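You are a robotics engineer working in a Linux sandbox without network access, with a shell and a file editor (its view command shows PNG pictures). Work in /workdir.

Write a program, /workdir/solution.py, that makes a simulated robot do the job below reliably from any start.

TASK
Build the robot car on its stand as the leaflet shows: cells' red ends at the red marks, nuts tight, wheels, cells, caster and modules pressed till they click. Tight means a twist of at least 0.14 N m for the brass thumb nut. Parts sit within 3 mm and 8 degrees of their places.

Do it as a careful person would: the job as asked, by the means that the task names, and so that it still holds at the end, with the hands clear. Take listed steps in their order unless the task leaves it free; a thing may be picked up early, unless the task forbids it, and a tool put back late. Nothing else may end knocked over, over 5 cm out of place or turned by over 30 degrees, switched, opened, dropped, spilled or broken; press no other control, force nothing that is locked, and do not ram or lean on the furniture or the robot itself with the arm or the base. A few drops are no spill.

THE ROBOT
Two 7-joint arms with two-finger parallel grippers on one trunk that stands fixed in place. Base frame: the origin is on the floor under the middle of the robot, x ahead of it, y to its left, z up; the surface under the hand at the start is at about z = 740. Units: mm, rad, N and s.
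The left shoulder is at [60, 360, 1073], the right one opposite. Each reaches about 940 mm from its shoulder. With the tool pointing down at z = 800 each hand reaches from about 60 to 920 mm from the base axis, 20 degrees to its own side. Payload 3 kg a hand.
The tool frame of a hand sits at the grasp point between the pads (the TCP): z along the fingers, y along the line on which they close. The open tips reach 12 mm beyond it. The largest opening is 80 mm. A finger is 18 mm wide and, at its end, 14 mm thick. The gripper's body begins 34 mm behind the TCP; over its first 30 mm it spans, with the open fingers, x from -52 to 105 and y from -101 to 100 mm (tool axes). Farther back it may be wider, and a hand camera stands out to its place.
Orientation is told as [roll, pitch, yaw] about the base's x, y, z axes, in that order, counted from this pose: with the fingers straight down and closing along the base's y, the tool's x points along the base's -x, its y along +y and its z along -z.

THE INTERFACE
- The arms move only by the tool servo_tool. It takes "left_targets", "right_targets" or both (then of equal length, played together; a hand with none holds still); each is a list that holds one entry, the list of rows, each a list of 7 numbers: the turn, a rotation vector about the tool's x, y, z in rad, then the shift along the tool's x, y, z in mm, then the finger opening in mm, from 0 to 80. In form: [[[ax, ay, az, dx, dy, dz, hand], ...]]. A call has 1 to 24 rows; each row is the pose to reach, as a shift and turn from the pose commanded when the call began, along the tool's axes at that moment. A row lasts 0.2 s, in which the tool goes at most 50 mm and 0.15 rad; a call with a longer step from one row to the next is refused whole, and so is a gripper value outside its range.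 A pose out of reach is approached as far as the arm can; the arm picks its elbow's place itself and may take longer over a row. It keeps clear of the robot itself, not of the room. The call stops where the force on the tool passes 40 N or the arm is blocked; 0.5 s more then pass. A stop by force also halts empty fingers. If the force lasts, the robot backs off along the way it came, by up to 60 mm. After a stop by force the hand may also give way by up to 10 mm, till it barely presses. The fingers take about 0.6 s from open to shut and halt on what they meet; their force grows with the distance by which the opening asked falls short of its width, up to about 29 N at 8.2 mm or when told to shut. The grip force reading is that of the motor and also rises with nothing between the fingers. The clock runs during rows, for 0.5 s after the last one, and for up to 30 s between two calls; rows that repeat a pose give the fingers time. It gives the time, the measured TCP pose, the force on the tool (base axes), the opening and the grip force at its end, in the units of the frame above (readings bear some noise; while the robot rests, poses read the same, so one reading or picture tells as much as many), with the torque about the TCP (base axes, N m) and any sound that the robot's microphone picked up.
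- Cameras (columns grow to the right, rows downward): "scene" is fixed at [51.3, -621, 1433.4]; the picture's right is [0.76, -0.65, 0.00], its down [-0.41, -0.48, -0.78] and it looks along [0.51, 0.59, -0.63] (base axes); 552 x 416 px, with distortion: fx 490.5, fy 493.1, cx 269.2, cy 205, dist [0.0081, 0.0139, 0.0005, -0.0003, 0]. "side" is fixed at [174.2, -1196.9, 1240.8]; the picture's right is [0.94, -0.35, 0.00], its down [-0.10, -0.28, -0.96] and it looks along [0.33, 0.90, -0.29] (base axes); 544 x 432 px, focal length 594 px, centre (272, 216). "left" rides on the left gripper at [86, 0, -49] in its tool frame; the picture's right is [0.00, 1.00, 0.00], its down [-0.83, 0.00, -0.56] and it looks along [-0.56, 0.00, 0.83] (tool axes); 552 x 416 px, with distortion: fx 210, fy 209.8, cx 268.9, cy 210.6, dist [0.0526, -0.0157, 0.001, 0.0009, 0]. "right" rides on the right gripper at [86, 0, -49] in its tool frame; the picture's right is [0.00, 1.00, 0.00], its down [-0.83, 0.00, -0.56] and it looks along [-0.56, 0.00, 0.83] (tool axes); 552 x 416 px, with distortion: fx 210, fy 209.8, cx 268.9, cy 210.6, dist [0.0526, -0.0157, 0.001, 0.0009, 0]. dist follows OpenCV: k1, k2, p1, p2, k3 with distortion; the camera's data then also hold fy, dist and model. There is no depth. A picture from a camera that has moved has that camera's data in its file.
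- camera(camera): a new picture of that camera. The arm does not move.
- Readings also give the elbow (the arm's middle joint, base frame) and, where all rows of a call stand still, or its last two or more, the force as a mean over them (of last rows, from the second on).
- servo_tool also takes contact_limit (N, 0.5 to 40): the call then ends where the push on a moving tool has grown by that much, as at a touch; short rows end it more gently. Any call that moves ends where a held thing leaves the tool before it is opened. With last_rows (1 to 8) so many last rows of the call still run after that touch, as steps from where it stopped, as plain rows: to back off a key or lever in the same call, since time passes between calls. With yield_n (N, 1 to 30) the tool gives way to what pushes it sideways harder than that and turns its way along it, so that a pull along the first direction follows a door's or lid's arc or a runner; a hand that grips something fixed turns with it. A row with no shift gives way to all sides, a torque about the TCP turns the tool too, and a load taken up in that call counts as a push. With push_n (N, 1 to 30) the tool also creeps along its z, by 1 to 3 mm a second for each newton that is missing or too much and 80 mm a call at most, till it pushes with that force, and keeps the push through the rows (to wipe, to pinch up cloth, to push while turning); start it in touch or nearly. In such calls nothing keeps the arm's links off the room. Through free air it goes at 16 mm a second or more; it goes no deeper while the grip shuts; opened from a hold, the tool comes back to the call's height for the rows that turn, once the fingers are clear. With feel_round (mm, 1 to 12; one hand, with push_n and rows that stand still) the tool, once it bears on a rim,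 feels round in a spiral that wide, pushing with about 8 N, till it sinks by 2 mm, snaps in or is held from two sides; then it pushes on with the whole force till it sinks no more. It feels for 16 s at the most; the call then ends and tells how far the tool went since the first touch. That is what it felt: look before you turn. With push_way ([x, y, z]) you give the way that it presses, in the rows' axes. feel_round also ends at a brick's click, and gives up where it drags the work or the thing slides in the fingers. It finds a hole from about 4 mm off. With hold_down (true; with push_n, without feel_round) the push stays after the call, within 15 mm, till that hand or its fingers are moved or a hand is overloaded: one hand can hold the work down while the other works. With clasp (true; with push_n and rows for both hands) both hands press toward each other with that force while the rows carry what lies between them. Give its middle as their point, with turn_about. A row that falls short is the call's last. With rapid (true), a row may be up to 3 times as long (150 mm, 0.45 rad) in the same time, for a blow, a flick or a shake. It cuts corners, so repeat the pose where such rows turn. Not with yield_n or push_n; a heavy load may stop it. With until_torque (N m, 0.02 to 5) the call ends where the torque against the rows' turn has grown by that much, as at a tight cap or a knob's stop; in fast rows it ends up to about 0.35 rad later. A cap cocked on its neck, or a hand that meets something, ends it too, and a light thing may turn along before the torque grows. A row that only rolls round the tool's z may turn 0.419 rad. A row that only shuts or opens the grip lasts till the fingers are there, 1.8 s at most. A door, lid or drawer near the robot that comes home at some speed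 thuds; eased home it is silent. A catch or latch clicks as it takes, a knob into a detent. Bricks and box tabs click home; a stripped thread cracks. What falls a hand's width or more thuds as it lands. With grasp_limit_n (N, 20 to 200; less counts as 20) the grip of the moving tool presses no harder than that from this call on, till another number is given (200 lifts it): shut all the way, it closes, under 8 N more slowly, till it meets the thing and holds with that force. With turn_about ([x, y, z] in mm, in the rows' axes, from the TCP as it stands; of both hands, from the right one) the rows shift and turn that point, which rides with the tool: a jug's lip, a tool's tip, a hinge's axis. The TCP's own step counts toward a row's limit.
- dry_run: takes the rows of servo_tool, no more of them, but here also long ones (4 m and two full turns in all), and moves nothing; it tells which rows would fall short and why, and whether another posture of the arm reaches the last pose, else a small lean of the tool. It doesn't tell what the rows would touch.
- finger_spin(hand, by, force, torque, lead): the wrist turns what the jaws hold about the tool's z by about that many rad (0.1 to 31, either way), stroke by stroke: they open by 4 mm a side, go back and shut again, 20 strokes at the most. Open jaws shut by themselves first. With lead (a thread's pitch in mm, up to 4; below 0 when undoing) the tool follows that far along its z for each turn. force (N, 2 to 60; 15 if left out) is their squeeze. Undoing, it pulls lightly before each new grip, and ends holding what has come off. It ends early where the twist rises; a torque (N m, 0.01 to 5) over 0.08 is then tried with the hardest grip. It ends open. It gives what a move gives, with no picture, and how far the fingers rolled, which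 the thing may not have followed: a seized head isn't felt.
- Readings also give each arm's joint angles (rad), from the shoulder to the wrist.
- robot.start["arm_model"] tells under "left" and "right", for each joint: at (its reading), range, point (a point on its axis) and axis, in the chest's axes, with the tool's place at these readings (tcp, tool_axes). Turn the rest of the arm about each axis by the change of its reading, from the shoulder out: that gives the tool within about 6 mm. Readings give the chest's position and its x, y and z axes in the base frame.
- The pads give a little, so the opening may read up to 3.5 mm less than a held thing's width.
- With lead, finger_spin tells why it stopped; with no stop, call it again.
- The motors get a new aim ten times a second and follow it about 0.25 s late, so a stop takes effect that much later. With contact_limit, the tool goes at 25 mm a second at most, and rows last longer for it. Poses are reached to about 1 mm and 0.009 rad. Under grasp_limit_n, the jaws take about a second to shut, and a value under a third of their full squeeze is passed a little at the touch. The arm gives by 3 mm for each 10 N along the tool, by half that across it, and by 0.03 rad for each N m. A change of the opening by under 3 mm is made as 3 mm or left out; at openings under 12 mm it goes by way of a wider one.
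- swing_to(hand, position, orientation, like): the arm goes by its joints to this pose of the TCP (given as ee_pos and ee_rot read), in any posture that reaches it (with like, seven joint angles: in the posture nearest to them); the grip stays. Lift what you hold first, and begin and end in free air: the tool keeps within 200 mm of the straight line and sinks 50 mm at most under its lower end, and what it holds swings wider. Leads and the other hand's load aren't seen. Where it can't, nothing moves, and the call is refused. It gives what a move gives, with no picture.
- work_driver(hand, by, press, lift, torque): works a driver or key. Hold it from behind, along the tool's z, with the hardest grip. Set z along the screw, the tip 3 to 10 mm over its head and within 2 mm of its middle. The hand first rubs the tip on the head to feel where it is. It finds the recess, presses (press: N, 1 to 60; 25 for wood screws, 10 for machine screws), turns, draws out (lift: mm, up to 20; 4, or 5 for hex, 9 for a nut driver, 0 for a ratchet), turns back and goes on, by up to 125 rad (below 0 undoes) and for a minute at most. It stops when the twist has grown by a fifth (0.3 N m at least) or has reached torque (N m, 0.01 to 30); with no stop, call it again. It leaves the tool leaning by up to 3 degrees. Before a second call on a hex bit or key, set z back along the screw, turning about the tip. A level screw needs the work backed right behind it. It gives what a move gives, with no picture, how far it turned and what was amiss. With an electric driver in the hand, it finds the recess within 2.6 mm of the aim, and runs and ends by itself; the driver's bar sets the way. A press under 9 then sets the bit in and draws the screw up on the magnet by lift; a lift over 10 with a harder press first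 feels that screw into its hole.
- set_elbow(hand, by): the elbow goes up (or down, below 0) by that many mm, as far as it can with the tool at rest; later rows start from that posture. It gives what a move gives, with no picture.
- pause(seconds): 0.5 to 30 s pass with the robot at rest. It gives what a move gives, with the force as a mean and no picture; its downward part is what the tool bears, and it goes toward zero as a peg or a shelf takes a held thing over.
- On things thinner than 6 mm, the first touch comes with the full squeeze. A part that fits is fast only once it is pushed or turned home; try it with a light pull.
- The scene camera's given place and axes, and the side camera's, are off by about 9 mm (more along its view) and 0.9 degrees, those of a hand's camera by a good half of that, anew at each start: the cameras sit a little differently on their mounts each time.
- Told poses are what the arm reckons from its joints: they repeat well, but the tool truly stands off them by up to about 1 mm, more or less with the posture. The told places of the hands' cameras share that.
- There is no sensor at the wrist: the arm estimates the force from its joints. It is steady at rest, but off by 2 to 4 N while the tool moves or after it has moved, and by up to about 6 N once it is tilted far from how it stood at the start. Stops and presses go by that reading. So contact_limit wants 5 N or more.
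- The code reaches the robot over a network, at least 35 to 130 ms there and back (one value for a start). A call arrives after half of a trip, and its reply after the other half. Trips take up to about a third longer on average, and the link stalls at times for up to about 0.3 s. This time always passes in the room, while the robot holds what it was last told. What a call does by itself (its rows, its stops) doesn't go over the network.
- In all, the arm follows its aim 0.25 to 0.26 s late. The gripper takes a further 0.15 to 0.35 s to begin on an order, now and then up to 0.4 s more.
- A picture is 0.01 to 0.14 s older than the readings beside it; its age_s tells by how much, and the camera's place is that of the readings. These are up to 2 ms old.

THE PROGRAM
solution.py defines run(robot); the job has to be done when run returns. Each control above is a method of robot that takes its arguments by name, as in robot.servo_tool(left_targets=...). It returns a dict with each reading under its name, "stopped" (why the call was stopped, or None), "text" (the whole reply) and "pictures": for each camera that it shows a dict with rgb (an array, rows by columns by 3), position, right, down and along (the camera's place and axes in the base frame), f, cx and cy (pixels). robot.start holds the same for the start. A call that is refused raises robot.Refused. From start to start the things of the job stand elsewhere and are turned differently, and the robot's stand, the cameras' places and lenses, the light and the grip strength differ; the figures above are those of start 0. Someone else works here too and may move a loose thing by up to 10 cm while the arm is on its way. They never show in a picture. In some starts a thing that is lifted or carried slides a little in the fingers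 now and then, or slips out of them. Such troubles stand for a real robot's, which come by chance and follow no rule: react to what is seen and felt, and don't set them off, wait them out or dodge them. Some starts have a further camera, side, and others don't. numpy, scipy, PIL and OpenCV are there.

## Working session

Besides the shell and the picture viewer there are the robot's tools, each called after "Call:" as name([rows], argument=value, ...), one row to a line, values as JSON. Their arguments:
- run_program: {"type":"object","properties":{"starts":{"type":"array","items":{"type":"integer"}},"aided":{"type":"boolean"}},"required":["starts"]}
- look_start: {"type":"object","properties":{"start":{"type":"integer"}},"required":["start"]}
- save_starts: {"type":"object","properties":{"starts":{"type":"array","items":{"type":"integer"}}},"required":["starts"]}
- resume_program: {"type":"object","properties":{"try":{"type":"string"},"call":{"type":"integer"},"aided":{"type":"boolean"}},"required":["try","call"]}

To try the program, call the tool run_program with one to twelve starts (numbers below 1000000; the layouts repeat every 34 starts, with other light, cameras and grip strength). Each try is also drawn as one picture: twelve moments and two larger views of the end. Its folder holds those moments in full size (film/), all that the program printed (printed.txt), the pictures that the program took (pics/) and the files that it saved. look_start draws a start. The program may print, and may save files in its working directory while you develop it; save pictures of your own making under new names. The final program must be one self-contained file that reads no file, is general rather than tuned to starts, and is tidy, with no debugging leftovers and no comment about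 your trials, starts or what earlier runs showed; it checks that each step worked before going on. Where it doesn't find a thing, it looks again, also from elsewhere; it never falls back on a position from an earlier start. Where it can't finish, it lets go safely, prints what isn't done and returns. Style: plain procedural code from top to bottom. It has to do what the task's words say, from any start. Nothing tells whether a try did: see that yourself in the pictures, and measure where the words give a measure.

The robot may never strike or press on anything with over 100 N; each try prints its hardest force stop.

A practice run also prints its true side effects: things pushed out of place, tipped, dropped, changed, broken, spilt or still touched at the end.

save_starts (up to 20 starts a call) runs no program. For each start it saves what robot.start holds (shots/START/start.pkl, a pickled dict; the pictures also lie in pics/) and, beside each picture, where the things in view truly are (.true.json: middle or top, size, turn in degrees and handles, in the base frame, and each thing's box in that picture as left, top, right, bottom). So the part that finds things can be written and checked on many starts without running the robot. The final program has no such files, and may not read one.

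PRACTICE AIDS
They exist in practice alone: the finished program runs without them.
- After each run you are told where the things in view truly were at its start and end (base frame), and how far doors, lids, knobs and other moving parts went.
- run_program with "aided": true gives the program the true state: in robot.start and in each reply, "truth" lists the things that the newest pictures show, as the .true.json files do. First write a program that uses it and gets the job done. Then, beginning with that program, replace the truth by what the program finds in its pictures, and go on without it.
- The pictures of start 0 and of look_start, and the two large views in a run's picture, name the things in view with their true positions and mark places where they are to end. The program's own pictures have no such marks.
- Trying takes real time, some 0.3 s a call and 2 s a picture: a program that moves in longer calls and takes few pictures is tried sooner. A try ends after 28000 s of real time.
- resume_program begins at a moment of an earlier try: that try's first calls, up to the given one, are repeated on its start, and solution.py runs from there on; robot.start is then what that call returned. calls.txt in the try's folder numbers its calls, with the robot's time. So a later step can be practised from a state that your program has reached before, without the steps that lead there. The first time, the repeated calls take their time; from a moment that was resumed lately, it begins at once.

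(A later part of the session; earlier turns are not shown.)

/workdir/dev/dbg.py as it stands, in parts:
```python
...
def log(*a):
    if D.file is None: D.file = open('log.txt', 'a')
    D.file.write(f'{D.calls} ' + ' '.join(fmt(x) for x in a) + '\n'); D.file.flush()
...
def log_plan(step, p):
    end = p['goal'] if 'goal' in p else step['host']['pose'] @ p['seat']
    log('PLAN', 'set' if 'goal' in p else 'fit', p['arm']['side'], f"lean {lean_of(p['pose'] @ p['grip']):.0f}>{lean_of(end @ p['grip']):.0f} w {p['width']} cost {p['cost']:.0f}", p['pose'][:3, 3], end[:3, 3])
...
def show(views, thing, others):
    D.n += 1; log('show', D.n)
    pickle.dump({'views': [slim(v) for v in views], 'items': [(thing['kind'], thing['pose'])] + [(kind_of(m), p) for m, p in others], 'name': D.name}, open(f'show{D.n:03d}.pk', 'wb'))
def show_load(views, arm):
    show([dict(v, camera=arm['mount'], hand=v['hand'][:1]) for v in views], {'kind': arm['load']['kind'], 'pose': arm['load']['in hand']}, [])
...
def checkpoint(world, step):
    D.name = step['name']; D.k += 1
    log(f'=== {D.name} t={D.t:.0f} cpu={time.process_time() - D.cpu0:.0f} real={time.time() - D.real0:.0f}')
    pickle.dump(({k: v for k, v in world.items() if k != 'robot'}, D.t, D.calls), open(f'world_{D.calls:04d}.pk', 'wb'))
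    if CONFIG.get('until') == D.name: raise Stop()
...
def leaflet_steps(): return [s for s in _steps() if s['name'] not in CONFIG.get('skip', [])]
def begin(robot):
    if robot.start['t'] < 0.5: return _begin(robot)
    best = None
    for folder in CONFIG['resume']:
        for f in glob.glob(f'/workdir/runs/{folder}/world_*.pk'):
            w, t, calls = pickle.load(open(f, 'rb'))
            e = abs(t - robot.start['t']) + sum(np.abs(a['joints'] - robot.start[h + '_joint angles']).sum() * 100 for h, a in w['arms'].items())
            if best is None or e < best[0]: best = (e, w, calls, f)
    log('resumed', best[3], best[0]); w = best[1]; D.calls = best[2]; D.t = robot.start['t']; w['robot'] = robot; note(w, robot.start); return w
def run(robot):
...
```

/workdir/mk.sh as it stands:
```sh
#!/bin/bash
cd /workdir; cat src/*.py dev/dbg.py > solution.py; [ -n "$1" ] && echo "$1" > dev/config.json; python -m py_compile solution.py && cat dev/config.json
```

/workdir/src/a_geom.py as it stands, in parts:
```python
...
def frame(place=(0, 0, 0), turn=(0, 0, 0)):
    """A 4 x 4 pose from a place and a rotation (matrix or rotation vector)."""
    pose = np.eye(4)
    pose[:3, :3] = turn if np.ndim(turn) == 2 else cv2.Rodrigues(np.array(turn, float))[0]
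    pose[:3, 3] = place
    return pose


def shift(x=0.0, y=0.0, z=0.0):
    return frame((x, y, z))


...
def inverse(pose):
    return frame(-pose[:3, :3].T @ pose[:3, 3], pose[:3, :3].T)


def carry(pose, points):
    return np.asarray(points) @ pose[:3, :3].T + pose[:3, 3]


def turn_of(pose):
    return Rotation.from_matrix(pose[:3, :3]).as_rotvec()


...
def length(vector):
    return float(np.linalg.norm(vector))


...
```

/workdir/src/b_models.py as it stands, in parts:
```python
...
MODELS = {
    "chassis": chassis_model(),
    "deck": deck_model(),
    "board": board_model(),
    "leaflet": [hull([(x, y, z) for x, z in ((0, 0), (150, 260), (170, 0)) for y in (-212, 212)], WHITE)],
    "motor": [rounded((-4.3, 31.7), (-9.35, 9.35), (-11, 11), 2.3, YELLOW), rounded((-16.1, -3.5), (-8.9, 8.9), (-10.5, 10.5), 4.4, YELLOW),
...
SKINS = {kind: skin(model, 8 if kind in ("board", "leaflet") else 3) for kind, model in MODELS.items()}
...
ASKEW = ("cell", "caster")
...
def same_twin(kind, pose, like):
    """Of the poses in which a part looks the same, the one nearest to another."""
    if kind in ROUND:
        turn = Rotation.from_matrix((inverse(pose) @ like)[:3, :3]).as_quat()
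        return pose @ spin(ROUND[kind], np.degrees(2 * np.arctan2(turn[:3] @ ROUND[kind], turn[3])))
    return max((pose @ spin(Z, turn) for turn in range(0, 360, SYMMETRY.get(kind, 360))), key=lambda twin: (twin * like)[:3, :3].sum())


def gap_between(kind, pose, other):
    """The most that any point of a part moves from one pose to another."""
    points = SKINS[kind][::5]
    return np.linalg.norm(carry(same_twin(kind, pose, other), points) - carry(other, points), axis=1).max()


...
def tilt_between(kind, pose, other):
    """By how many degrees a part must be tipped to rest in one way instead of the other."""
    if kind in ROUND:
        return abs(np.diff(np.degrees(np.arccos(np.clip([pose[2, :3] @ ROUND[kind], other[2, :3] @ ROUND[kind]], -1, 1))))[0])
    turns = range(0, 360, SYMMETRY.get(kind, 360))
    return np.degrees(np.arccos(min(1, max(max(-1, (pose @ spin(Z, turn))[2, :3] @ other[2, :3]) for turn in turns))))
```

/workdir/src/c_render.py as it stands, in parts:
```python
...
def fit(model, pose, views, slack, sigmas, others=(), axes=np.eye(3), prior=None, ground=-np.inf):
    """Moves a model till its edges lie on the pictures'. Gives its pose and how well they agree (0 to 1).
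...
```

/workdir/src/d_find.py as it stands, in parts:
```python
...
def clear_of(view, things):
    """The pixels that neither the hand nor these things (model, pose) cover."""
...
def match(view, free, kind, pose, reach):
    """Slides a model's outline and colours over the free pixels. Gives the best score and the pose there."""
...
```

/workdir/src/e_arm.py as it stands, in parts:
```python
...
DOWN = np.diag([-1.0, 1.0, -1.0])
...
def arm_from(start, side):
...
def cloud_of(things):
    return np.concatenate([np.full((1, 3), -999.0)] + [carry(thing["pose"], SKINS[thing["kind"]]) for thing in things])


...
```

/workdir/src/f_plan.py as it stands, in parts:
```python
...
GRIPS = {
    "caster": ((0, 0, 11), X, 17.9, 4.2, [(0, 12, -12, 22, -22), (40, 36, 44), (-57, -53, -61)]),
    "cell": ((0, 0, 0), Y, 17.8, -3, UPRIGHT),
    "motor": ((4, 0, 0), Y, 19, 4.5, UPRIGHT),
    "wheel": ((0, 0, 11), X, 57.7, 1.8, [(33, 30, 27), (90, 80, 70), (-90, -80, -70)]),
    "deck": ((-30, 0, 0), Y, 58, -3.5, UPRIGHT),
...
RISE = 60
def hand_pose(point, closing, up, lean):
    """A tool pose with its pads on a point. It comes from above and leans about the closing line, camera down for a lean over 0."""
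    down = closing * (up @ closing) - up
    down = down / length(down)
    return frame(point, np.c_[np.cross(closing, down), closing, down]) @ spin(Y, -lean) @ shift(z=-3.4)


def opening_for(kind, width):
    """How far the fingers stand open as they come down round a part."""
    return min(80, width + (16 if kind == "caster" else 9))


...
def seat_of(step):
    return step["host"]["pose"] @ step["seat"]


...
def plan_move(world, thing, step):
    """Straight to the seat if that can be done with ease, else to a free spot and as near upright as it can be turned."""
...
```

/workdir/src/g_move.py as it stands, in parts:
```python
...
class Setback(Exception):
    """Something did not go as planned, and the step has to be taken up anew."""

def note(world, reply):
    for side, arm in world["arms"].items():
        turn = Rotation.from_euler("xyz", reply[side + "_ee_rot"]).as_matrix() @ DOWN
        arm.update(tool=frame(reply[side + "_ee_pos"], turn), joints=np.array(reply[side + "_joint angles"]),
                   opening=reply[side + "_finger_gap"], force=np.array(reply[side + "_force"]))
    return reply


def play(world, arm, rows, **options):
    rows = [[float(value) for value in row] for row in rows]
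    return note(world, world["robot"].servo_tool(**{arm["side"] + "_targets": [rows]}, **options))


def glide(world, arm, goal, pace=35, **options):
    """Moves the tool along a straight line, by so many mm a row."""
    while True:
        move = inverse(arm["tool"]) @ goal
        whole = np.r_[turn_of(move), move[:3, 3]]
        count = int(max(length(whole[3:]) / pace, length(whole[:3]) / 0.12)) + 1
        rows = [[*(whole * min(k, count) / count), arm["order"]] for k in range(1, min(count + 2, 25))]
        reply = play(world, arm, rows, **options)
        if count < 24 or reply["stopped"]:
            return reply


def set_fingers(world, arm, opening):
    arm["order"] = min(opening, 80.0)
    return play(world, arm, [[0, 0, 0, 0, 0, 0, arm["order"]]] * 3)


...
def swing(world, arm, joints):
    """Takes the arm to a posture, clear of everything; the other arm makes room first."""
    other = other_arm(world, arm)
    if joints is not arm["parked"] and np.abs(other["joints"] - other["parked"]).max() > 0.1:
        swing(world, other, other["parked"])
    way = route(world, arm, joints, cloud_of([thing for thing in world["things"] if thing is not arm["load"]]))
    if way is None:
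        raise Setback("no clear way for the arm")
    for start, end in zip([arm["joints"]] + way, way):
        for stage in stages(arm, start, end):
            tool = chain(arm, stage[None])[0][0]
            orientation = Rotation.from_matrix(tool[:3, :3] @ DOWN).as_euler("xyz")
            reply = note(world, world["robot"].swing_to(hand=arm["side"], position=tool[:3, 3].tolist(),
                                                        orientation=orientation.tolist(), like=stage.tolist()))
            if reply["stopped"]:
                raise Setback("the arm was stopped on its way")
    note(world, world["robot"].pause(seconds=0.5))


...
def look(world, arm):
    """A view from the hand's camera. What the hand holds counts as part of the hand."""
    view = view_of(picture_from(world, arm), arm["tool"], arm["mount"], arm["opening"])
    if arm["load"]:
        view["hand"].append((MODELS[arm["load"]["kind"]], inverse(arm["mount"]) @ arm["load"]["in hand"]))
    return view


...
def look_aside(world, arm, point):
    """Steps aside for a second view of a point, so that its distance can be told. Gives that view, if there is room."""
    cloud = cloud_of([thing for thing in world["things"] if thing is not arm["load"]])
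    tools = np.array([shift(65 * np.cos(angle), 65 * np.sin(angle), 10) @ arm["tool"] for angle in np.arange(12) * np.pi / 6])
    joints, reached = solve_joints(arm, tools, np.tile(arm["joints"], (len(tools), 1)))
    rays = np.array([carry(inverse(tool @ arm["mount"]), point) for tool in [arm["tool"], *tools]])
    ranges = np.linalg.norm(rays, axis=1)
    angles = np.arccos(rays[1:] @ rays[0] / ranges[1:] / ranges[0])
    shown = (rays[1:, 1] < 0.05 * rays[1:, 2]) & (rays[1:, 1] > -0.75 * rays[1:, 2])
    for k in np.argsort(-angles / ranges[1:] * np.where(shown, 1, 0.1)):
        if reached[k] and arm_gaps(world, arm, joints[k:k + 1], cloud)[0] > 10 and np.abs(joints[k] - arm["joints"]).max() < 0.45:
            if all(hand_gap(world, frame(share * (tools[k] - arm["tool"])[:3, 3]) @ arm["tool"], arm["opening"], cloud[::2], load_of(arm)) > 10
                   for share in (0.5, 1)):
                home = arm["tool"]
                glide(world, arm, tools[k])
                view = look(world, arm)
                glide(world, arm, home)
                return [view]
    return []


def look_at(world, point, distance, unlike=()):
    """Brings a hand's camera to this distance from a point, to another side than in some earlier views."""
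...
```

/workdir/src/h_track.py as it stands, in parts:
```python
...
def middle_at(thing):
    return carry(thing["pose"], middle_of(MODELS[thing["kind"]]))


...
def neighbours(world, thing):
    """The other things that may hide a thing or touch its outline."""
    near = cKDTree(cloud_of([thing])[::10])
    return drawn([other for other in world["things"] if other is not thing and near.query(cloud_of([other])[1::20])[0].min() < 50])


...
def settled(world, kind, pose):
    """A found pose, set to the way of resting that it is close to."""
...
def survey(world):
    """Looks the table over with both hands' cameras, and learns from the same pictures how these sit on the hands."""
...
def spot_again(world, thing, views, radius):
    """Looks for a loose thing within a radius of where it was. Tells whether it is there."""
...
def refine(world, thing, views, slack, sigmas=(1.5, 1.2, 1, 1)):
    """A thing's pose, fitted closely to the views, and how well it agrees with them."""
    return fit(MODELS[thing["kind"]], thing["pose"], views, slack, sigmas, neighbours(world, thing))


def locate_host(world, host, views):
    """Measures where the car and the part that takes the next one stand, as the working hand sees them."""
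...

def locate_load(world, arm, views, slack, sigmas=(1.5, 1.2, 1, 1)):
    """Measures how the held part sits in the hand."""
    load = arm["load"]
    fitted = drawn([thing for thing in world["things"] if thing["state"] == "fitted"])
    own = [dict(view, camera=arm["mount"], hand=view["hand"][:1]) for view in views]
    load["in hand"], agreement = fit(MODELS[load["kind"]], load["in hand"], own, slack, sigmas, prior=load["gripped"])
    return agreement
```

```bash
cd /workdir; export OMP_NUM_THREADS=1 OPENBLAS_NUM_THREADS=1
python - <<'E'
s=open('src/g_move.py').read()
s=s.replace('''def note(world, reply):
    for side, arm in world["arms"].items():
        turn = Rotation.from_euler("xyz", reply[side + "_ee_rot"]).as_matrix() @ DOWN
        arm.update(tool=frame(reply[side + "_ee_pos"], turn), joints=np.array(reply[side + "_joint angles"]),
                   opening=reply[side + "_finger_gap"], force=np.array(reply[side + "_force"]))
    return reply


def play(world, arm, rows, **options):
    rows = [[float(value) for value in row] for row in rows]
    return note(world, world["robot"].servo_tool(**{arm["side"] + "_targets": [rows]}, **options))
''','''def note(world, reply):
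    """Takes in the robot's readings, the clicks that it heard, and the loss of a part from the fingers."""
    world["clicks"] += sum(line.count("snap") + line.count("click") for line in reply["text"].splitlines() if line.startswith("heard"))
    for side, arm in world["arms"].items():
        turn = Rotation.from_euler("xyz", reply[side + "_ee_rot"]).as_matrix() @ DOWN
        arm.update(tool=frame(reply[side + "_ee_pos"], turn), joints=np.array(reply[side + "_joint angles"]),
                   opening=reply[side + "_finger_gap"], force=np.array(reply[side + "_force"]))
    for arm in world["arms"].values():
        thing = arm["load"]
        if thing and arm["opening"] < thing["width"] - 5:
            arm["load"] = None
            thing.update(pose=arm["tool"] @ thing["in hand"], state="lost")
            raise Setback("it slipped out of the fingers")
    return reply


def order(world, control, **arguments):
    try:
        return note(world, getattr(world["robot"], control)(**arguments))
    except world["robot"].Refused as refusal:
        raise Setback(f"the robot refused: {refusal}") from None


def play(world, arm, rows, **options):
    rows = [[float(value) for value in row] for row in rows]
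    return order(world, "servo_tool", **{arm["side"] + "_targets": [rows]}, **options)
''')
s=s.replace('''            reply = note(world, world["robot"].swing_to(hand=arm["side"], position=tool[:3, 3].tolist(),
                                                        orientation=orientation.tolist(), like=stage.tolist()))
''','''            reply = order(world, "swing_to", hand=arm["side"], position=tool[:3, 3].tolist(), orientation=orientation.tolist(), like=stage.tolist())
''')
s=s.replace('''    note(world, world["robot"].pause(seconds=0.5))''','''    order(world, "pause", seconds=0.5)''')
s=s.replace("shift(65 * np.cos(angle), 65 * np.sin(angle), 10)","shift(80 * np.cos(angle), 80 * np.sin(angle), 10)").replace("< 0.45:","< 0.55:")
s=s.replace('''def set_fingers(''','''def settle(world, arm, goal):
    """Glides to a pose, and once or twice more while the tool stands off it."""
    for _ in range(3):
        glide(world, arm, goal, pace=20)
        move = inverse(arm["tool"]) @ goal
        if length(move[:3, 3]) < 0.45 and length(turn_of(move)) < 0.008:
            break


def set_fingers(''')
open('src/g_move.py','w').write(s)

s=open('src/h_track.py').read()
s=s.replace('''    return fit(MODELS[thing["kind"]], thing["pose"], views, slack, sigmas, neighbours(world, thing))''','''    ground = carry(thing["pose"], SKINS[thing["kind"]])[:, 2].min()
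    return fit(MODELS[thing["kind"]], thing["pose"], views, slack, sigmas, neighbours(world, thing), ground=ground)


def is_there(world, thing, view):
    """Whether a view shows a thing where it is thought to be."""
    score = match(view, clear_of(view, []), thing["kind"], thing["pose"], 1)[0]
    log("there", score)
    return score > 0.4''')
a=s.index('def locate_load(')
s=s[:a]+'''def in_hand(arm, view, pose, slack, sigmas=(2, 1.5, 1.2, 1, 1)):
    """The held part fitted to a view: its pose in the hand and how well it agrees."""
    return fit(MODELS[arm["load"]["kind"]], pose, [dict(view, camera=arm["mount"], hand=view["hand"][:1])], slack, sigmas)


def locate_load(arm, view):
    """Measures how the held part sits in the hand. Gives how far it has slid since it was gripped.

    One camera tells distance poorly, but with the same error each time, so slides are told against a picture taken at the grip.
    """
    load = arm["load"]
    seen, agreement = in_hand(arm, view, load["first seen"], (2, 0.5, 2, 1.5, 6, 1.5), (2.5, 2, 1.5, 1.2, 1, 1))
    slide = gap_between(load["kind"], seen, load["first seen"])
    start = load["gripped"] if slide < 1.5 else same_twin(load["kind"], seen, load["first seen"]) @ inverse(load["first seen"]) @ load["gripped"]
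    load["in hand"], tight = in_hand(arm, view, start, (0.15, 0.7, 0.5, 1, 1.5, 1), (1.2, 1, 1))
    log("load", agreement, "slide", slide, inverse(load["first seen"]) @ seen, "tight", tight, frame(load["in hand"][:3, 3] - load["gripped"][:3, 3], (load["in hand"] @ inverse(load["gripped"]))[:3, :3]))
    return slide
'''
open('src/h_track.py','w').write(s)
E
cat > src/i_job.py <<'E'


# ---------------------------------------------------------------- handling the parts

def take_aim(world, thing, plan):
    """Brings the open hand over a part and measures where that lies. Gives the pose in which to grip it."""
    arm, kind = plan["arm"], thing["kind"]
    if arm["order"] != min(80, plan["width"] + 24):
        set_fingers(world, arm, plan["width"] + 24)
    swing(world, arm, plan["above"])
    views = [look(world, arm)]
    views += look_aside(world, arm, middle_at(thing))
    if not spot_again(world, thing, views, 25 + 0.3 * np.ptp(SKINS[kind], axis=0).max()):
        thing["state"] = "lost"
        show(views, thing, [])
        raise Setback("it is not where it was")
    thing["pose"] = same_twin(kind, thing["pose"], plan["pose"])
    if gap_between(kind, thing["pose"], plan["pose"]) > 8:
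        log("otherwise", inverse(plan["pose"]) @ thing["pose"])
        show(views, thing, [])
        raise Setback("it lies otherwise than thought")
    lean = 3 if kind in ASKEW else 0.4
    thing["pose"], agreement = refine(world, thing, views, (2, 2, 0.6, lean, lean, 4))
    thing["pose"] = same_twin(kind, thing["pose"], plan["pose"])
    log("found", agreement, inverse(plan["pose"]) @ thing["pose"])
    arm["order"] = opening_for(kind, plan["width"])
    glide(world, arm, shift(z=22) @ thing["pose"] @ plan["grip"])
    views.append(look(world, arm))
    if not is_there(world, thing, views[-1]):
        show(views, thing, [])
        glide(world, arm, shift(z=RISE - 22) @ arm["tool"])
        raise Setback("it has been moved")
    before = thing["pose"]
    thing["pose"], agreement = refine(world, thing, views, (1, 1, 0.4, lean, lean, 2), (1.2, 1, 1))
    thing["pose"] = same_twin(kind, thing["pose"], plan["pose"])
    log("hover", agreement, inverse(before) @ thing["pose"])
    show(views, thing, neighbours(world, thing))
    return thing["pose"] @ plan["grip"]


def pick(world, thing, plan):
    arm, kind = plan["arm"], thing["kind"]
    goal = take_aim(world, thing, plan)
    glide(world, arm, shift(z=16) @ goal)
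    reply = glide(world, arm, goal, pace=4, contact_limit=7)
    log("down", bool(reply["stopped"]), inverse(goal) @ arm["tool"], arm["force"])
    if (arm["tool"] - goal)[2, 3] > 2:
        glide(world, arm, shift(z=RISE) @ goal)
        raise Setback("the fingers met something")
    off = inverse(arm["tool"]) @ goal
    set_fingers(world, arm, 0)
    log("shut", arm["opening"], plan["width"], inverse(goal) @ arm["tool"], arm["force"])
    if not -3.5 < arm["opening"] - plan["width"] < 1.5:
        set_fingers(world, arm, opening_for(kind, plan["width"]))
        glide(world, arm, shift(z=RISE) @ goal)
        raise Setback("the fingers did not take it as planned")
    gripped = frame(off[:3, 3] * (1, 0, 1), turn_of(off) * (0, 1, 0)) @ inverse(plan["grip"])
    thing.update({"state": "held", "in hand": gripped, "gripped": gripped, "width": plan["width"]})
    arm["load"] = thing
    glide(world, arm, shift(z=4) @ arm["tool"], pace=4)
    view = look(world, arm)
    thing["first seen"], agreement = in_hand(arm, view, gripped, (2, 0.5, 2, 1.5, 6, 1.5))
    log("first", agreement, inverse(gripped) @ thing["first seen"])
    show_load([view], arm)
    glide(world, arm, shift(z=RISE) @ goal, pace=15)


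def let_go(world, arm, opening):
    thing, arm["load"] = arm["load"], None
    thing.update(pose=arm["tool"] @ thing["in hand"], state="loose")
    set_fingers(world, arm, opening)


def set_down(world, thing, plan):
    arm, kind = plan["arm"], thing["kind"]
    swing(world, arm, plan["over"])
    views = [look(world, arm)]
    locate_load(arm, views[0])
    show_load(views, arm)
    goal = plan["goal"] @ inverse(thing["in hand"])
    glide(world, arm, shift(z=6) @ goal)
    reply = glide(world, arm, shift(z=-0.3) @ goal, pace=1.2, contact_limit=5)
    log("set", bool(reply["stopped"]), (arm["tool"] - goal)[:3, 3], arm["force"])
    let_go(world, arm, opening_for(kind, plan["width"]))
    glide(world, arm, shift(z=20) @ arm["tool"], pace=8)
    glide(world, arm, shift(z=RISE) @ goal)
    thing["moved"] = True
    thing["pose"] = before = settled(world, kind, thing["pose"])
    views = [look(world, arm)]
    if not spot_again(world, thing, views, 40):
        thing["state"] = "lost"
    log("rests", inverse(before) @ same_twin(kind, thing["pose"], before))
    show(views, thing, [])


def push(world, arm, way, force, aside=np.zeros(3), **options):
    turn = arm["tool"][:3, :3]
    return play(world, arm, [[0, 0, 0, *(aside @ turn), arm["order"]]] * 7, push_n=force, push_way=(way @ turn).tolist(), **options)


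def press(world, arm, way, clicks, goal):
    """Pushes straight, harder by steps, till a further click is heard; then eases off."""
    start = arm["tool"][:3, 3]
    for force in (4, 8, 12, 16, 20, 24, 28, 32):
        if world["clicks"] > clicks:
            break
        drift = start - arm["tool"][:3, 3]
        reply = push(world, arm, way, force, drift - way * (drift @ way))
        log("  press", force, reply["stopped"], (arm["tool"] - goal)[:3, 3], arm["force"], arm["opening"])
    order(world, "pause", seconds=0.5)
    log("  pause", (arm["tool"] - goal)[:3, 3], arm["force"])
    glide(world, arm, frame(way * min(0, 0.2 * (arm["force"] @ way + 2))) @ arm["tool"])
    log("  eased", (arm["tool"] - goal)[:3, 3], arm["force"])
    return world["clicks"] > clicks


def line_up(world, thing, step, plan):
    """Holds a part just short of its seat. Gives the hand's pose with the part at home."""
    arm, host, way = plan["arm"], step["host"], step["way"]
    swing(world, arm, plan["over"])
    views = [look(world, arm)]
    locate_load(arm, views[0])
    views += look_aside(world, arm, seat_of(step)[:3, 3])
    before = host["pose"]
    agreement = locate_host(world, host, views)
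    log("host", agreement, inverse(before) @ host["pose"])
    near = frame(-way * (step["depth"] + 6)) @ host["pose"] @ plan["seat"] @ inverse(thing["in hand"])
    if way[2] == 0:
        glide(world, arm, shift(z=35) @ near)
    glide(world, arm, near, pace=20)
    views.append(look(world, arm))
    locate_load(arm, views[-1])
    before = host["pose"]
    agreement = locate_host(world, host, views)
    log("host", agreement, inverse(before) @ host["pose"])
    goal = host["pose"] @ plan["seat"] @ inverse(thing["in hand"])
    settle(world, arm, frame(-way * (step["depth"] + 2)) @ goal)
    show(views, host, neighbours(world, host))
    show_load(views[-1:], arm)
    log("aim", inverse(frame(-way * (step["depth"] + 2)) @ goal) @ arm["tool"], arm["force"])
    return goal


def screw_down(world, arm, goal):
    for k in range(5):
        reply = order(world, "finger_spin", hand=arm["side"], by=20, force=15, torque=0.2, lead=2)
        log("spin", reply["stopped"], reply["text"].split("chest axes")[-1][60:], (arm["tool"] - goal)[:3, 3])
        if (arm["tool"] - goal)[2, 3] < 1.5:
            break


def press_with_tips(world, arm, thing, step, clicks):
    """Presses a part that lies loose in its seat down with the shut fingertips."""
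    top = cloud_of([thing])[:, 2].max()
    tool = hand_pose(np.r_[middle_at(thing)[:2], top + 8.9], Y * np.sign(arm["tool"][1, 1]), Z, 0)
    glide(world, arm, shift(z=25) @ tool)
    set_fingers(world, arm, 0)
    reply = glide(world, arm, tool, pace=2, contact_limit=6)
    log("touch", bool(reply["stopped"]), (arm["tool"] - tool)[:3, 3], arm["force"])
    press(world, arm, -Z, clicks, tool)
    glide(world, arm, shift(z=25) @ tool, pace=8)


def put_in(world, thing, step, plan):
    arm, kind, host, way = plan["arm"], thing["kind"], step["host"], step["way"]
    goal = line_up(world, thing, step, plan)
    clicks = world["clicks"]
    reply = glide(world, arm, frame(-way * step["short"]) @ goal, pace=1.5, contact_limit=6)
    left = (goal - arm["tool"])[:3, 3] @ way
    log("in", bool(reply["stopped"]), (arm["tool"] - goal)[:3, 3], arm["force"])
    if left > max(step["depth"] - 1.5, step["short"] + 1.5) and kind != "nut" and world["clicks"] == clicks:
        reply = push(world, arm, way, 10, feel_round=3)
        log("feel", reply["stopped"], reply["text"].split("chest axes")[-1][60:], (arm["tool"] - goal)[:3, 3], arm["force"])
    if kind == "nut":
        arm["load"] = None
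        screw_down(world, arm, goal)
        arm["load"] = thing
        thing["width"] = 0
    elif kind not in ("cell", "motor", "deck"):
        press(world, arm, way, clicks, goal)
    let_go(world, arm, GRIPS[kind][2] + 4)
    if way[2] == 0:
        glide(world, arm, frame(-way * 12) @ arm["tool"], pace=8)
    glide(world, arm, shift(z=25) @ arm["tool"], pace=8)
    thing.update(pose=seat_of(step), state="fitted")
    if kind == "cell" and world["clicks"] == clicks:
        press_with_tips(world, arm, thing, step, clicks)
    glide(world, arm, shift(z=35) @ arm["tool"])
    set_fingers(world, arm, 80)
    views = [look(world, arm)]
    views += look_aside(world, arm, seat_of(step)[:3, 3])
    locate_host(world, host, views)
    thing["pose"] = seat_of(step)
    pose, agreement = refine(world, thing, views, (2, 2, 3, 3, 3, 3), (2, 1.5, 1.2, 1, 1))
    log("check", world["clicks"] > clicks, agreement, inverse(seat_of(step)) @ same_twin(kind, pose, seat_of(step)))
    show(views, thing, neighbours(world, thing))


def find_lost(world, thing):
    views = []
    for distance in (200, 280):
        views.append(look_at(world, middle_at(thing), distance, views))
        if spot_again(world, thing, views, 180):
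            return
    raise Setback("it can't be found")


def fit_part(world, step):
    """Takes a part to its seat, turning it over on the table first where that is needed."""
    loose = [thing for thing in world["things"] if thing["kind"] == step["kind"] and thing["state"] != "fitted"]
    if not loose:
        return None
    seat = seat_of(step)
    thing = min(loose, key=lambda thing: length(middle_at(thing) - seat[:3, 3]) + 10 * (thing["kind"] == "motor") * tilt_between("motor", thing["pose"], seat))
    for _ in range(6):
        try:
            if thing["state"] == "lost":
                find_lost(world, thing)
            plan = plan_move(world, thing, step)
            if plan is None:
                log("no plan")
                return None
            log_plan(step, plan)
            pick(world, thing, plan)
            if "goal" in plan:
                set_down(world, thing, plan)
            else:
                put_in(world, thing, step, plan)
                return thing
        except Setback as setback:
            log("setback", setback)
    return None


def begin(robot):
    world = {"robot": robot, "arms": {side: arm_from(robot.start, side) for side in ("left", "right")}, "things": [], "done": {}, "clicks": 0}
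    note(world, robot.start)
    survey(world)
    world["done"]["chassis"] = world["car"]
    return world


def run(robot):
    world = begin(robot)
    for step in leaflet_steps():
        if step["name"] in world["done"] or step["host"] not in world["done"]:
            continue
        checkpoint(world, step)
        step["host"] = world["done"][step["host"]]
        thing = fit_part(world, step)
        if thing:
            world["done"][step["name"]] = thing
    checkpoint(world, {"name": "end"})
E
python - <<'E'
s=open('/workdir/dev/dbg.py').read()
s=s.replace("w['robot'] = robot; note","w['robot'] = robot; w.setdefault('clicks', 0); note")
open('/workdir/dev/dbg.py','w').write(s)
E
./mk.sh '{"until":"servo","resume":["011_start6"],"skip":[]}'
```

```text
{"until":"servo","resume":["011_start6"],"skip":[]}
```

Call:
resume_program(try="011_start6", call=229)

```text
start 6: the program ran to its end; ended at 803 s after 264 calls; force stops 0; side effects: none; picture: runs/014_start6/film.png
truly, at the start (base frame, mm): gear motor middle [524.0, 342.0, 751.0], turned -15.0 degrees; gear motor middle [618.0, -169.0, 751.0], turned 33.0 degrees; upper deck middle [647.0, 124.0, 762.0], turned -90.0 degrees; lithium cell middle [417.0, 243.0, 749.0], turned -150.0 degrees; lithium cell middle [632.0, 234.0, 756.0], turned -25.0 degrees; ball caster middle [709.0, 234.0, 765.0], turned -90.0 degrees; car wheel middle [847.0, 378.0, 750.0], turned 8.0 degrees; car wheel middle [713.0, -135.0, 750.0], turned -14.0 degrees; brass thumb nut middle [776.0, -204.0, 747.0], turned 115.0 degrees; brass thumb nut middle [787.0, -259.0, 747.0], turned 77.0 degrees; car controller middle [715.0, -375.0, 747.0], turned -83.0 degrees; steering servo middle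 [442.0, -8.0, 747.0], turned 11.0 degrees; headlamp middle [636.0, -382.0, 746.0], turned -103.0 degrees; headlamp middle [739.0, -281.0, 746.0], turned 66.0 degrees; car buzzer middle [875.0, -316.0, 747.0], turned 170.0 degrees; radio module middle [929.0, -310.0, 744.0], turned 59.0 degrees
truly, at the end (base frame, mm): gear motor middle [687.0, 28.0, 778.0], turned 1.0 degrees; gear motor middle [689.0, -65.0, 778.0], turned 1.0 degrees; upper deck middle [647.0, 124.0, 762.0], turned -90.0 degrees; lithium cell middle [683.0, -31.0, 776.0], turned -88.0 degrees; lithium cell middle [683.0, -6.0, 776.0], turned -88.0 degrees; ball caster middle [589.0, -20.0, 767.0], turned -174.0 degrees; car wheel middle [710.0, -82.0, 777.0], turned 2.0 degrees; car wheel middle [708.0, 47.0, 777.0], turned 0.0 degrees; brass thumb nut middle [776.0, -204.0, 747.0], turned 115.0 degrees; brass thumb nut middle [787.0, -259.0, 747.0], turned 77.0 degrees; car controller middle [715.0, -375.0, 747.0], turned -83.0 degrees; steering servo middle [442.0, -8.0, 747.0], turned 11.0 degrees; headlamp middle [636.0, -382.0, 746.0], turned -103.0 degrees; headlamp middle [739.0, -281.0, 746.0], turned 66.0 degrees; car buzzer middle [875.0, -316.0, 747.0], turned 170.0 degrees; radio module middle [929.0, -310.0, 744.0], turned 59.0 degrees
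```

```bash
cd /workdir; cut -c1-200 runs/014_start6/log.txt
```

```text
0 resumed /workdir/runs/011_start6/world_0229.pk 0.00
229 === right motor t=347 cpu=0 real=334
229 PLAN fit left lean 0>-0 w 19 cost 7 (613.4 -163.7 751.2) (687.8 -58.0 777.6)
236 find motor 0.93
236 found 0.72 [0.5 -0.7 0.5 | -0.2 0.7 -0.5]
238 there 1.21
238 hover 0.70 [-0.0 0.0 -0.2 | -0.4 -0.5 0.1]
238 show 1
240 down False [-0.1 -0.3 0.2 | 0.2 -0.3 -0.3] (-1.9 0.2 -1.7)
241 shut 18.20 19 [-0.0 -0.4 -0.2 | 0.2 -0.2 -0.2] (-1.1 0.8 -2.2)
243 first 0.52 [1.0 0.3 1.8 | -0.1 2.0 0.1]
243 show 2
247 load 0.65 slide 1.32 [0.5 -0.1 0.2 | 0.6 -1.5 -0.2] tight 0.62 [-0.0 0.0 0.3 | -0.2 0.5 -0.1]
250 host 0.72 [0.1 -0.4 -0.5 | -0.4 -0.1 -0.0]
252 load 0.51 slide 1.03 [0.6 -0.2 0.2 | -0.2 -0.7 -0.2] tight 0.56 [0.0 0.1 0.3 | 0.2 0.6 -0.1]
252 host 0.70 [-0.1 0.1 0.3 | 0.4 -0.0 0.1]
253 show 3
253 show 4
253 aim [-0.2 0.0 -0.3 | 0.2 0.1 0.1] (-0.1 0.4 -4.2)
254 in False (0.3 0.3 4.6) (-0.8 0.3 -2.9)
262 check False 0.64 [0.2 -0.1 -0.5 | -0.6 -0.1 0.6]
262 show 5
262 === left wheel t=395 cpu=11 real=393
262 PLAN set right lean -49>41 w 57.7 cost 5 (712.7 -136.1 740.0) (439.8 140.0 769.0)
272 find wheel 0.00
272 show 6
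272 setback it is not where it was
275 find wheel 1.02
275 PLAN set right lean -49>41 w 57.7 cost 5 (712.9 -134.9 740.0) (439.8 140.0 769.0)
281 find wheel 1.01
281 found 0.75 [0.3 0.1 0.1 | -0.1 0.3 -0.0]
283 there 0.73
283 hover 0.71 [0.0 -0.1 0.0 | -0.5 0.1 -0.0]
283 show 7
285 down False [0.9 -0.8 -0.3 | 0.0 -0.0 -0.2] (-0.4 0.0 2.2)
286 shut 56.70 57.70 [0.2 -0.1 -0.4 | 0.1 -0.0 -0.0] (2.1 -0.4 3.6)
288 first 0.60 [0.2 -1.1 -0.1 | -3.8 -0.8 4.0]
288 show 8
295 load 0.54 slide 4.04 [0.1 1.6 0.5 | 6.6 -0.5 0.8] tight 0.50 [1.2 0.2 0.5 | 1.1 4.8 -2.2]
295 show 9
297 set True (0.4 -0.3 2.7) (-2.4 3.0 -1.9)
301 find wheel 0.32
301 rests [0.0 0.0 0.0 | 0.0 0.0 0.0]
301 show 10
306 find wheel 0.96
306 PLAN fit left lean -0>-8 w 57.7 cost 3 (440.6 135.9 769.0) (708.1 34.7 777.5)
314 find wheel 0.92
314 found 0.80 [0.3 -0.2 -0.4 | 0.2 -0.1 -0.0]
316 there 0.88
316 hover 0.71 [0.1 0.5 -0.1 | -0.1 0.1 -0.0]
316 show 11
318 down False [-0.5 -0.2 0.1 | -0.0 -0.1 0.1] (-0.6 -0.6 -3.2)
319 shut 56.70 57.70 [-0.5 -0.2 0.1 | -0.0 -0.1 0.1] (-0.5 -0.6 -3.3)
321 first 0.55 [-0.1 0.7 -0.6 | 1.0 -0.4 3.9]
321 show 12
326 load 0.66 slide 1.45 [-0.1 -0.1 -0.9 | 0.9 0.4 5.3] tight 0.55 [-0.0 -0.1 -0.2 | 1.5 -0.5 -0.2]
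329 host 0.72 [-0.1 0.5 -0.3 | 0.0 0.1 0.2]
332 load 0.58 slide 2.73 [0.4 -0.4 -1.9 | -1.2 -1.0 4.7] tight 0.44 [-1.9 0.2 0.3 | 1.2 -0.4 -1.2]
332 host 0.67 [-0.1 0.2 0.4 | 0.2 0.6 -0.1]
334 show 13
334 show 14
334 aim [-0.3 0.1 0.1 | 0.2 0.1 0.2] (-0.6 0.4 -3.0)
335 in False (-0.0 0.5 0.3) (-0.6 -0.6 -3.7)
336   press 4 None (1.2 -3.2 0.7) (-0.1 4.3 -2.0) 56.70
337   press 8 None (1.2 -3.3 0.6) (1.9 7.2 -1.9) 56.70
338   press 12 None (1.3 -3.7 0.5) (3.3 12.0 -0.3) 56.70
339   press 16 None (1.2 -4.3 0.5) (5.5 15.8 -0.2) 56.70
340 SOUND heard: snap
340   press 20 None (1.5 -5.3 0.6) (8.2 21.1 -0.4) 56.70
341   pause (1.5 -5.3 0.6) (8.2 21.0 -0.3)
342   eased (1.4 -5.1 0.5) (9.4 13.7 -0.5)
351 check True 0.61 [0.1 1.3 0.3 | -0.6 -0.7 -0.0]
351 show 15
351 === right wheel t=534 cpu=30 real=584
351 PLAN set left lean 27>-63 w 57.7 cost 3 (846.5 378.9 740.0) (434.9 148.5 769.0)
359 find wheel 0.86
359 found 0.68 [-0.9 -1.2 0.3 | 0.2 -0.1 0.0]
361 there 1.00
361 hover 0.67 [-0.0 -0.0 -0.1 | -0.1 0.1 0.0]
361 show 16
363 down False [-0.0 0.2 0.2 | 0.3 -0.3 -0.0] (1.9 0.3 -1.9)
364 shut 57.00 57.70 [-0.1 0.3 0.2 | 0.3 -0.1 -0.0] (2.0 0.2 -2.3)
366 first 0.82 [-0.2 -0.2 0.0 | -0.7 -0.3 -0.5]
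366 show 17
371 load 0.87 slide 0.51 [-0.1 0.4 0.1 | 0.2 0.2 0.1] tight 0.87 [-0.0 -0.2 0.0 | 0.1 -0.2 0.5]
371 show 18
373 set False (-0.7 -0.3 -0.4) (1.6 -0.2 -1.0)
377 find wheel 1.02
377 rests [-1.4 0.0 0.2 | -0.0 -0.1 0.0]
377 show 19
377 PLAN fit right lean -0>-0 w 57.7 cost 2 (432.9 148.8 769.0) (709.3 -72.9 776.4)
386 find wheel 0.95
386 otherwise [-0.3 -0.0 19.0 | -0.0 179.5 0.0]
386 show 20
386 setback it lies otherwise than thought
386 PLAN fit right lean 0>-0 w 57.7 cost 2 (423.6 132.2 769.0) (709.3 -72.9 776.4)
392 find wheel 0.89
392 otherwise [0.4 0.1 19.5 | -0.0 -179.5 0.0]
392 show 21
392 setback it lies otherwise than thought
392 PLAN fit right lean 0>-0 w 57.7 cost 2 (433.6 148.9 768.9) (709.3 -72.9 776.4)
398 find wheel 0.94
398 found 0.81 [0.0 -0.4 0.4 | 0.5 -0.1 0.0]
400 there 1.01
400 hover 0.71 [0.1 -0.4 0.2 | 0.4 -0.1 0.0]
400 show 22
402 down False [0.7 0.2 -0.7 | 0.1 0.0 0.2] (-0.5 0.6 -1.2)
403 shut 56.70 57.70 [0.7 0.2 -0.9 | 0.1 0.0 0.2] (-0.7 0.6 -1.1)
405 first 0.61 [0.0 0.8 -0.8 | -0.2 -0.2 -0.4]
405 show 23
410 load 0.45 slide 1.03 [0.0 0.3 0.2 | -1.1 0.5 0.5] tight 0.55 [-0.1 0.1 0.3 | -0.6 -0.6 -0.3]
413 host 0.75 [0.6 -1.3 -0.6 | 0.3 -0.2 -0.4]
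416 load 0.43 slide 1.09 [-0.1 0.5 0.5 | 0.1 0.8 0.2] tight 0.58 [-0.0 0.0 0.4 | -0.6 -0.6 -0.2]
416 host 0.72 [0.4 0.3 -1.2 | 0.0 0.4 0.2]
419 show 24
419 show 25
419 aim [-0.2 -0.4 0.4 | 0.1 0.1 -0.2] (-1.1 -1.3 -0.9)
420 in False (-0.2 -1.9 -0.2) (-1.6 -5.1 0.0)
421   press 4 None (-0.3 -1.9 -0.1) (-0.7 -3.5 -0.1) 56.70
422   press 8 None (0.1 -1.8 -0.1) (-1.3 -7.4 -0.8) 56.70
423   press 12 None (0.3 -1.7 -0.2) (-1.6 -12.2 1.3) 56.70
424   press 16 None (0.5 -1.5 -0.2) (-2.6 -16.3 2.1) 56.70
425 SOUND heard: snap
425   press 20 None (0.4 -0.6 0.5) (-0.3 -18.9 1.8) 56.70
426   pause (0.4 -0.6 0.5) (-0.3 -18.8 1.7)
427   eased (0.4 -0.7 0.5) (-1.0 -14.4 1.1)
436 check True 0.60 [0.4 -2.4 0.3 | -0.0 -0.7 -0.0]
436 show 26
436 === deck t=659 cpu=43 real=745
436 PLAN fit left lean 0>0 w 58 cost 11 (670.3 124.0 758.0) (675.3 -18.3 788.5)
445 find deck 0.00
445 show 27
445 setback it is not where it was
448 find deck 0.46
451 find deck 0.64
451 PLAN fit left lean 0>0 w 58 cost 11 (675.8 123.8 758.0) (675.3 -18.3 788.5)
457 find deck 0.00
457 show 28
457 setback it is not where it was
460 find deck 0.52
460 PLAN fit left lean -0>0 w 58 cost 11 (676.8 123.9 758.0) (675.3 -18.3 788.5)
466 find deck 0.00
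466 show 29
466 setback it is not where it was
469 find deck 0.50
469 PLAN fit left lean 0>0 w 58 cost 11 (677.4 124.2 758.0) (675.3 -18.3 788.5)
475 find deck 0.00
475 show 30
475 setback it is not where it was
478 find deck 0.52
478 PLAN fit left lean -0>0 w 58 cost 11 (677.6 123.9 758.0) (675.3 -18.3 788.5)
484 find deck 0.00
484 show 31
484 setback it is not where it was
487 find deck 0.51
487 PLAN fit left lean 0>0 w 58 cost 11 (677.1 124.2 758.0) (675.3 -18.3 788.5)
493 find deck 0.00
493 show 32
493 setback it is not where it was
493 === end t=803 cpu=133 real=967
493 END t=803 cpu=133 real=967
```

```bash
cd /workdir/dev; export OMP_NUM_THREADS=1 OPENBLAS_NUM_THREADS=1; python sv.py 014_start6 6 8 9 12 14 17 13:2 20 15 27 -z 1 -m 25
```

```text
(no output)
```

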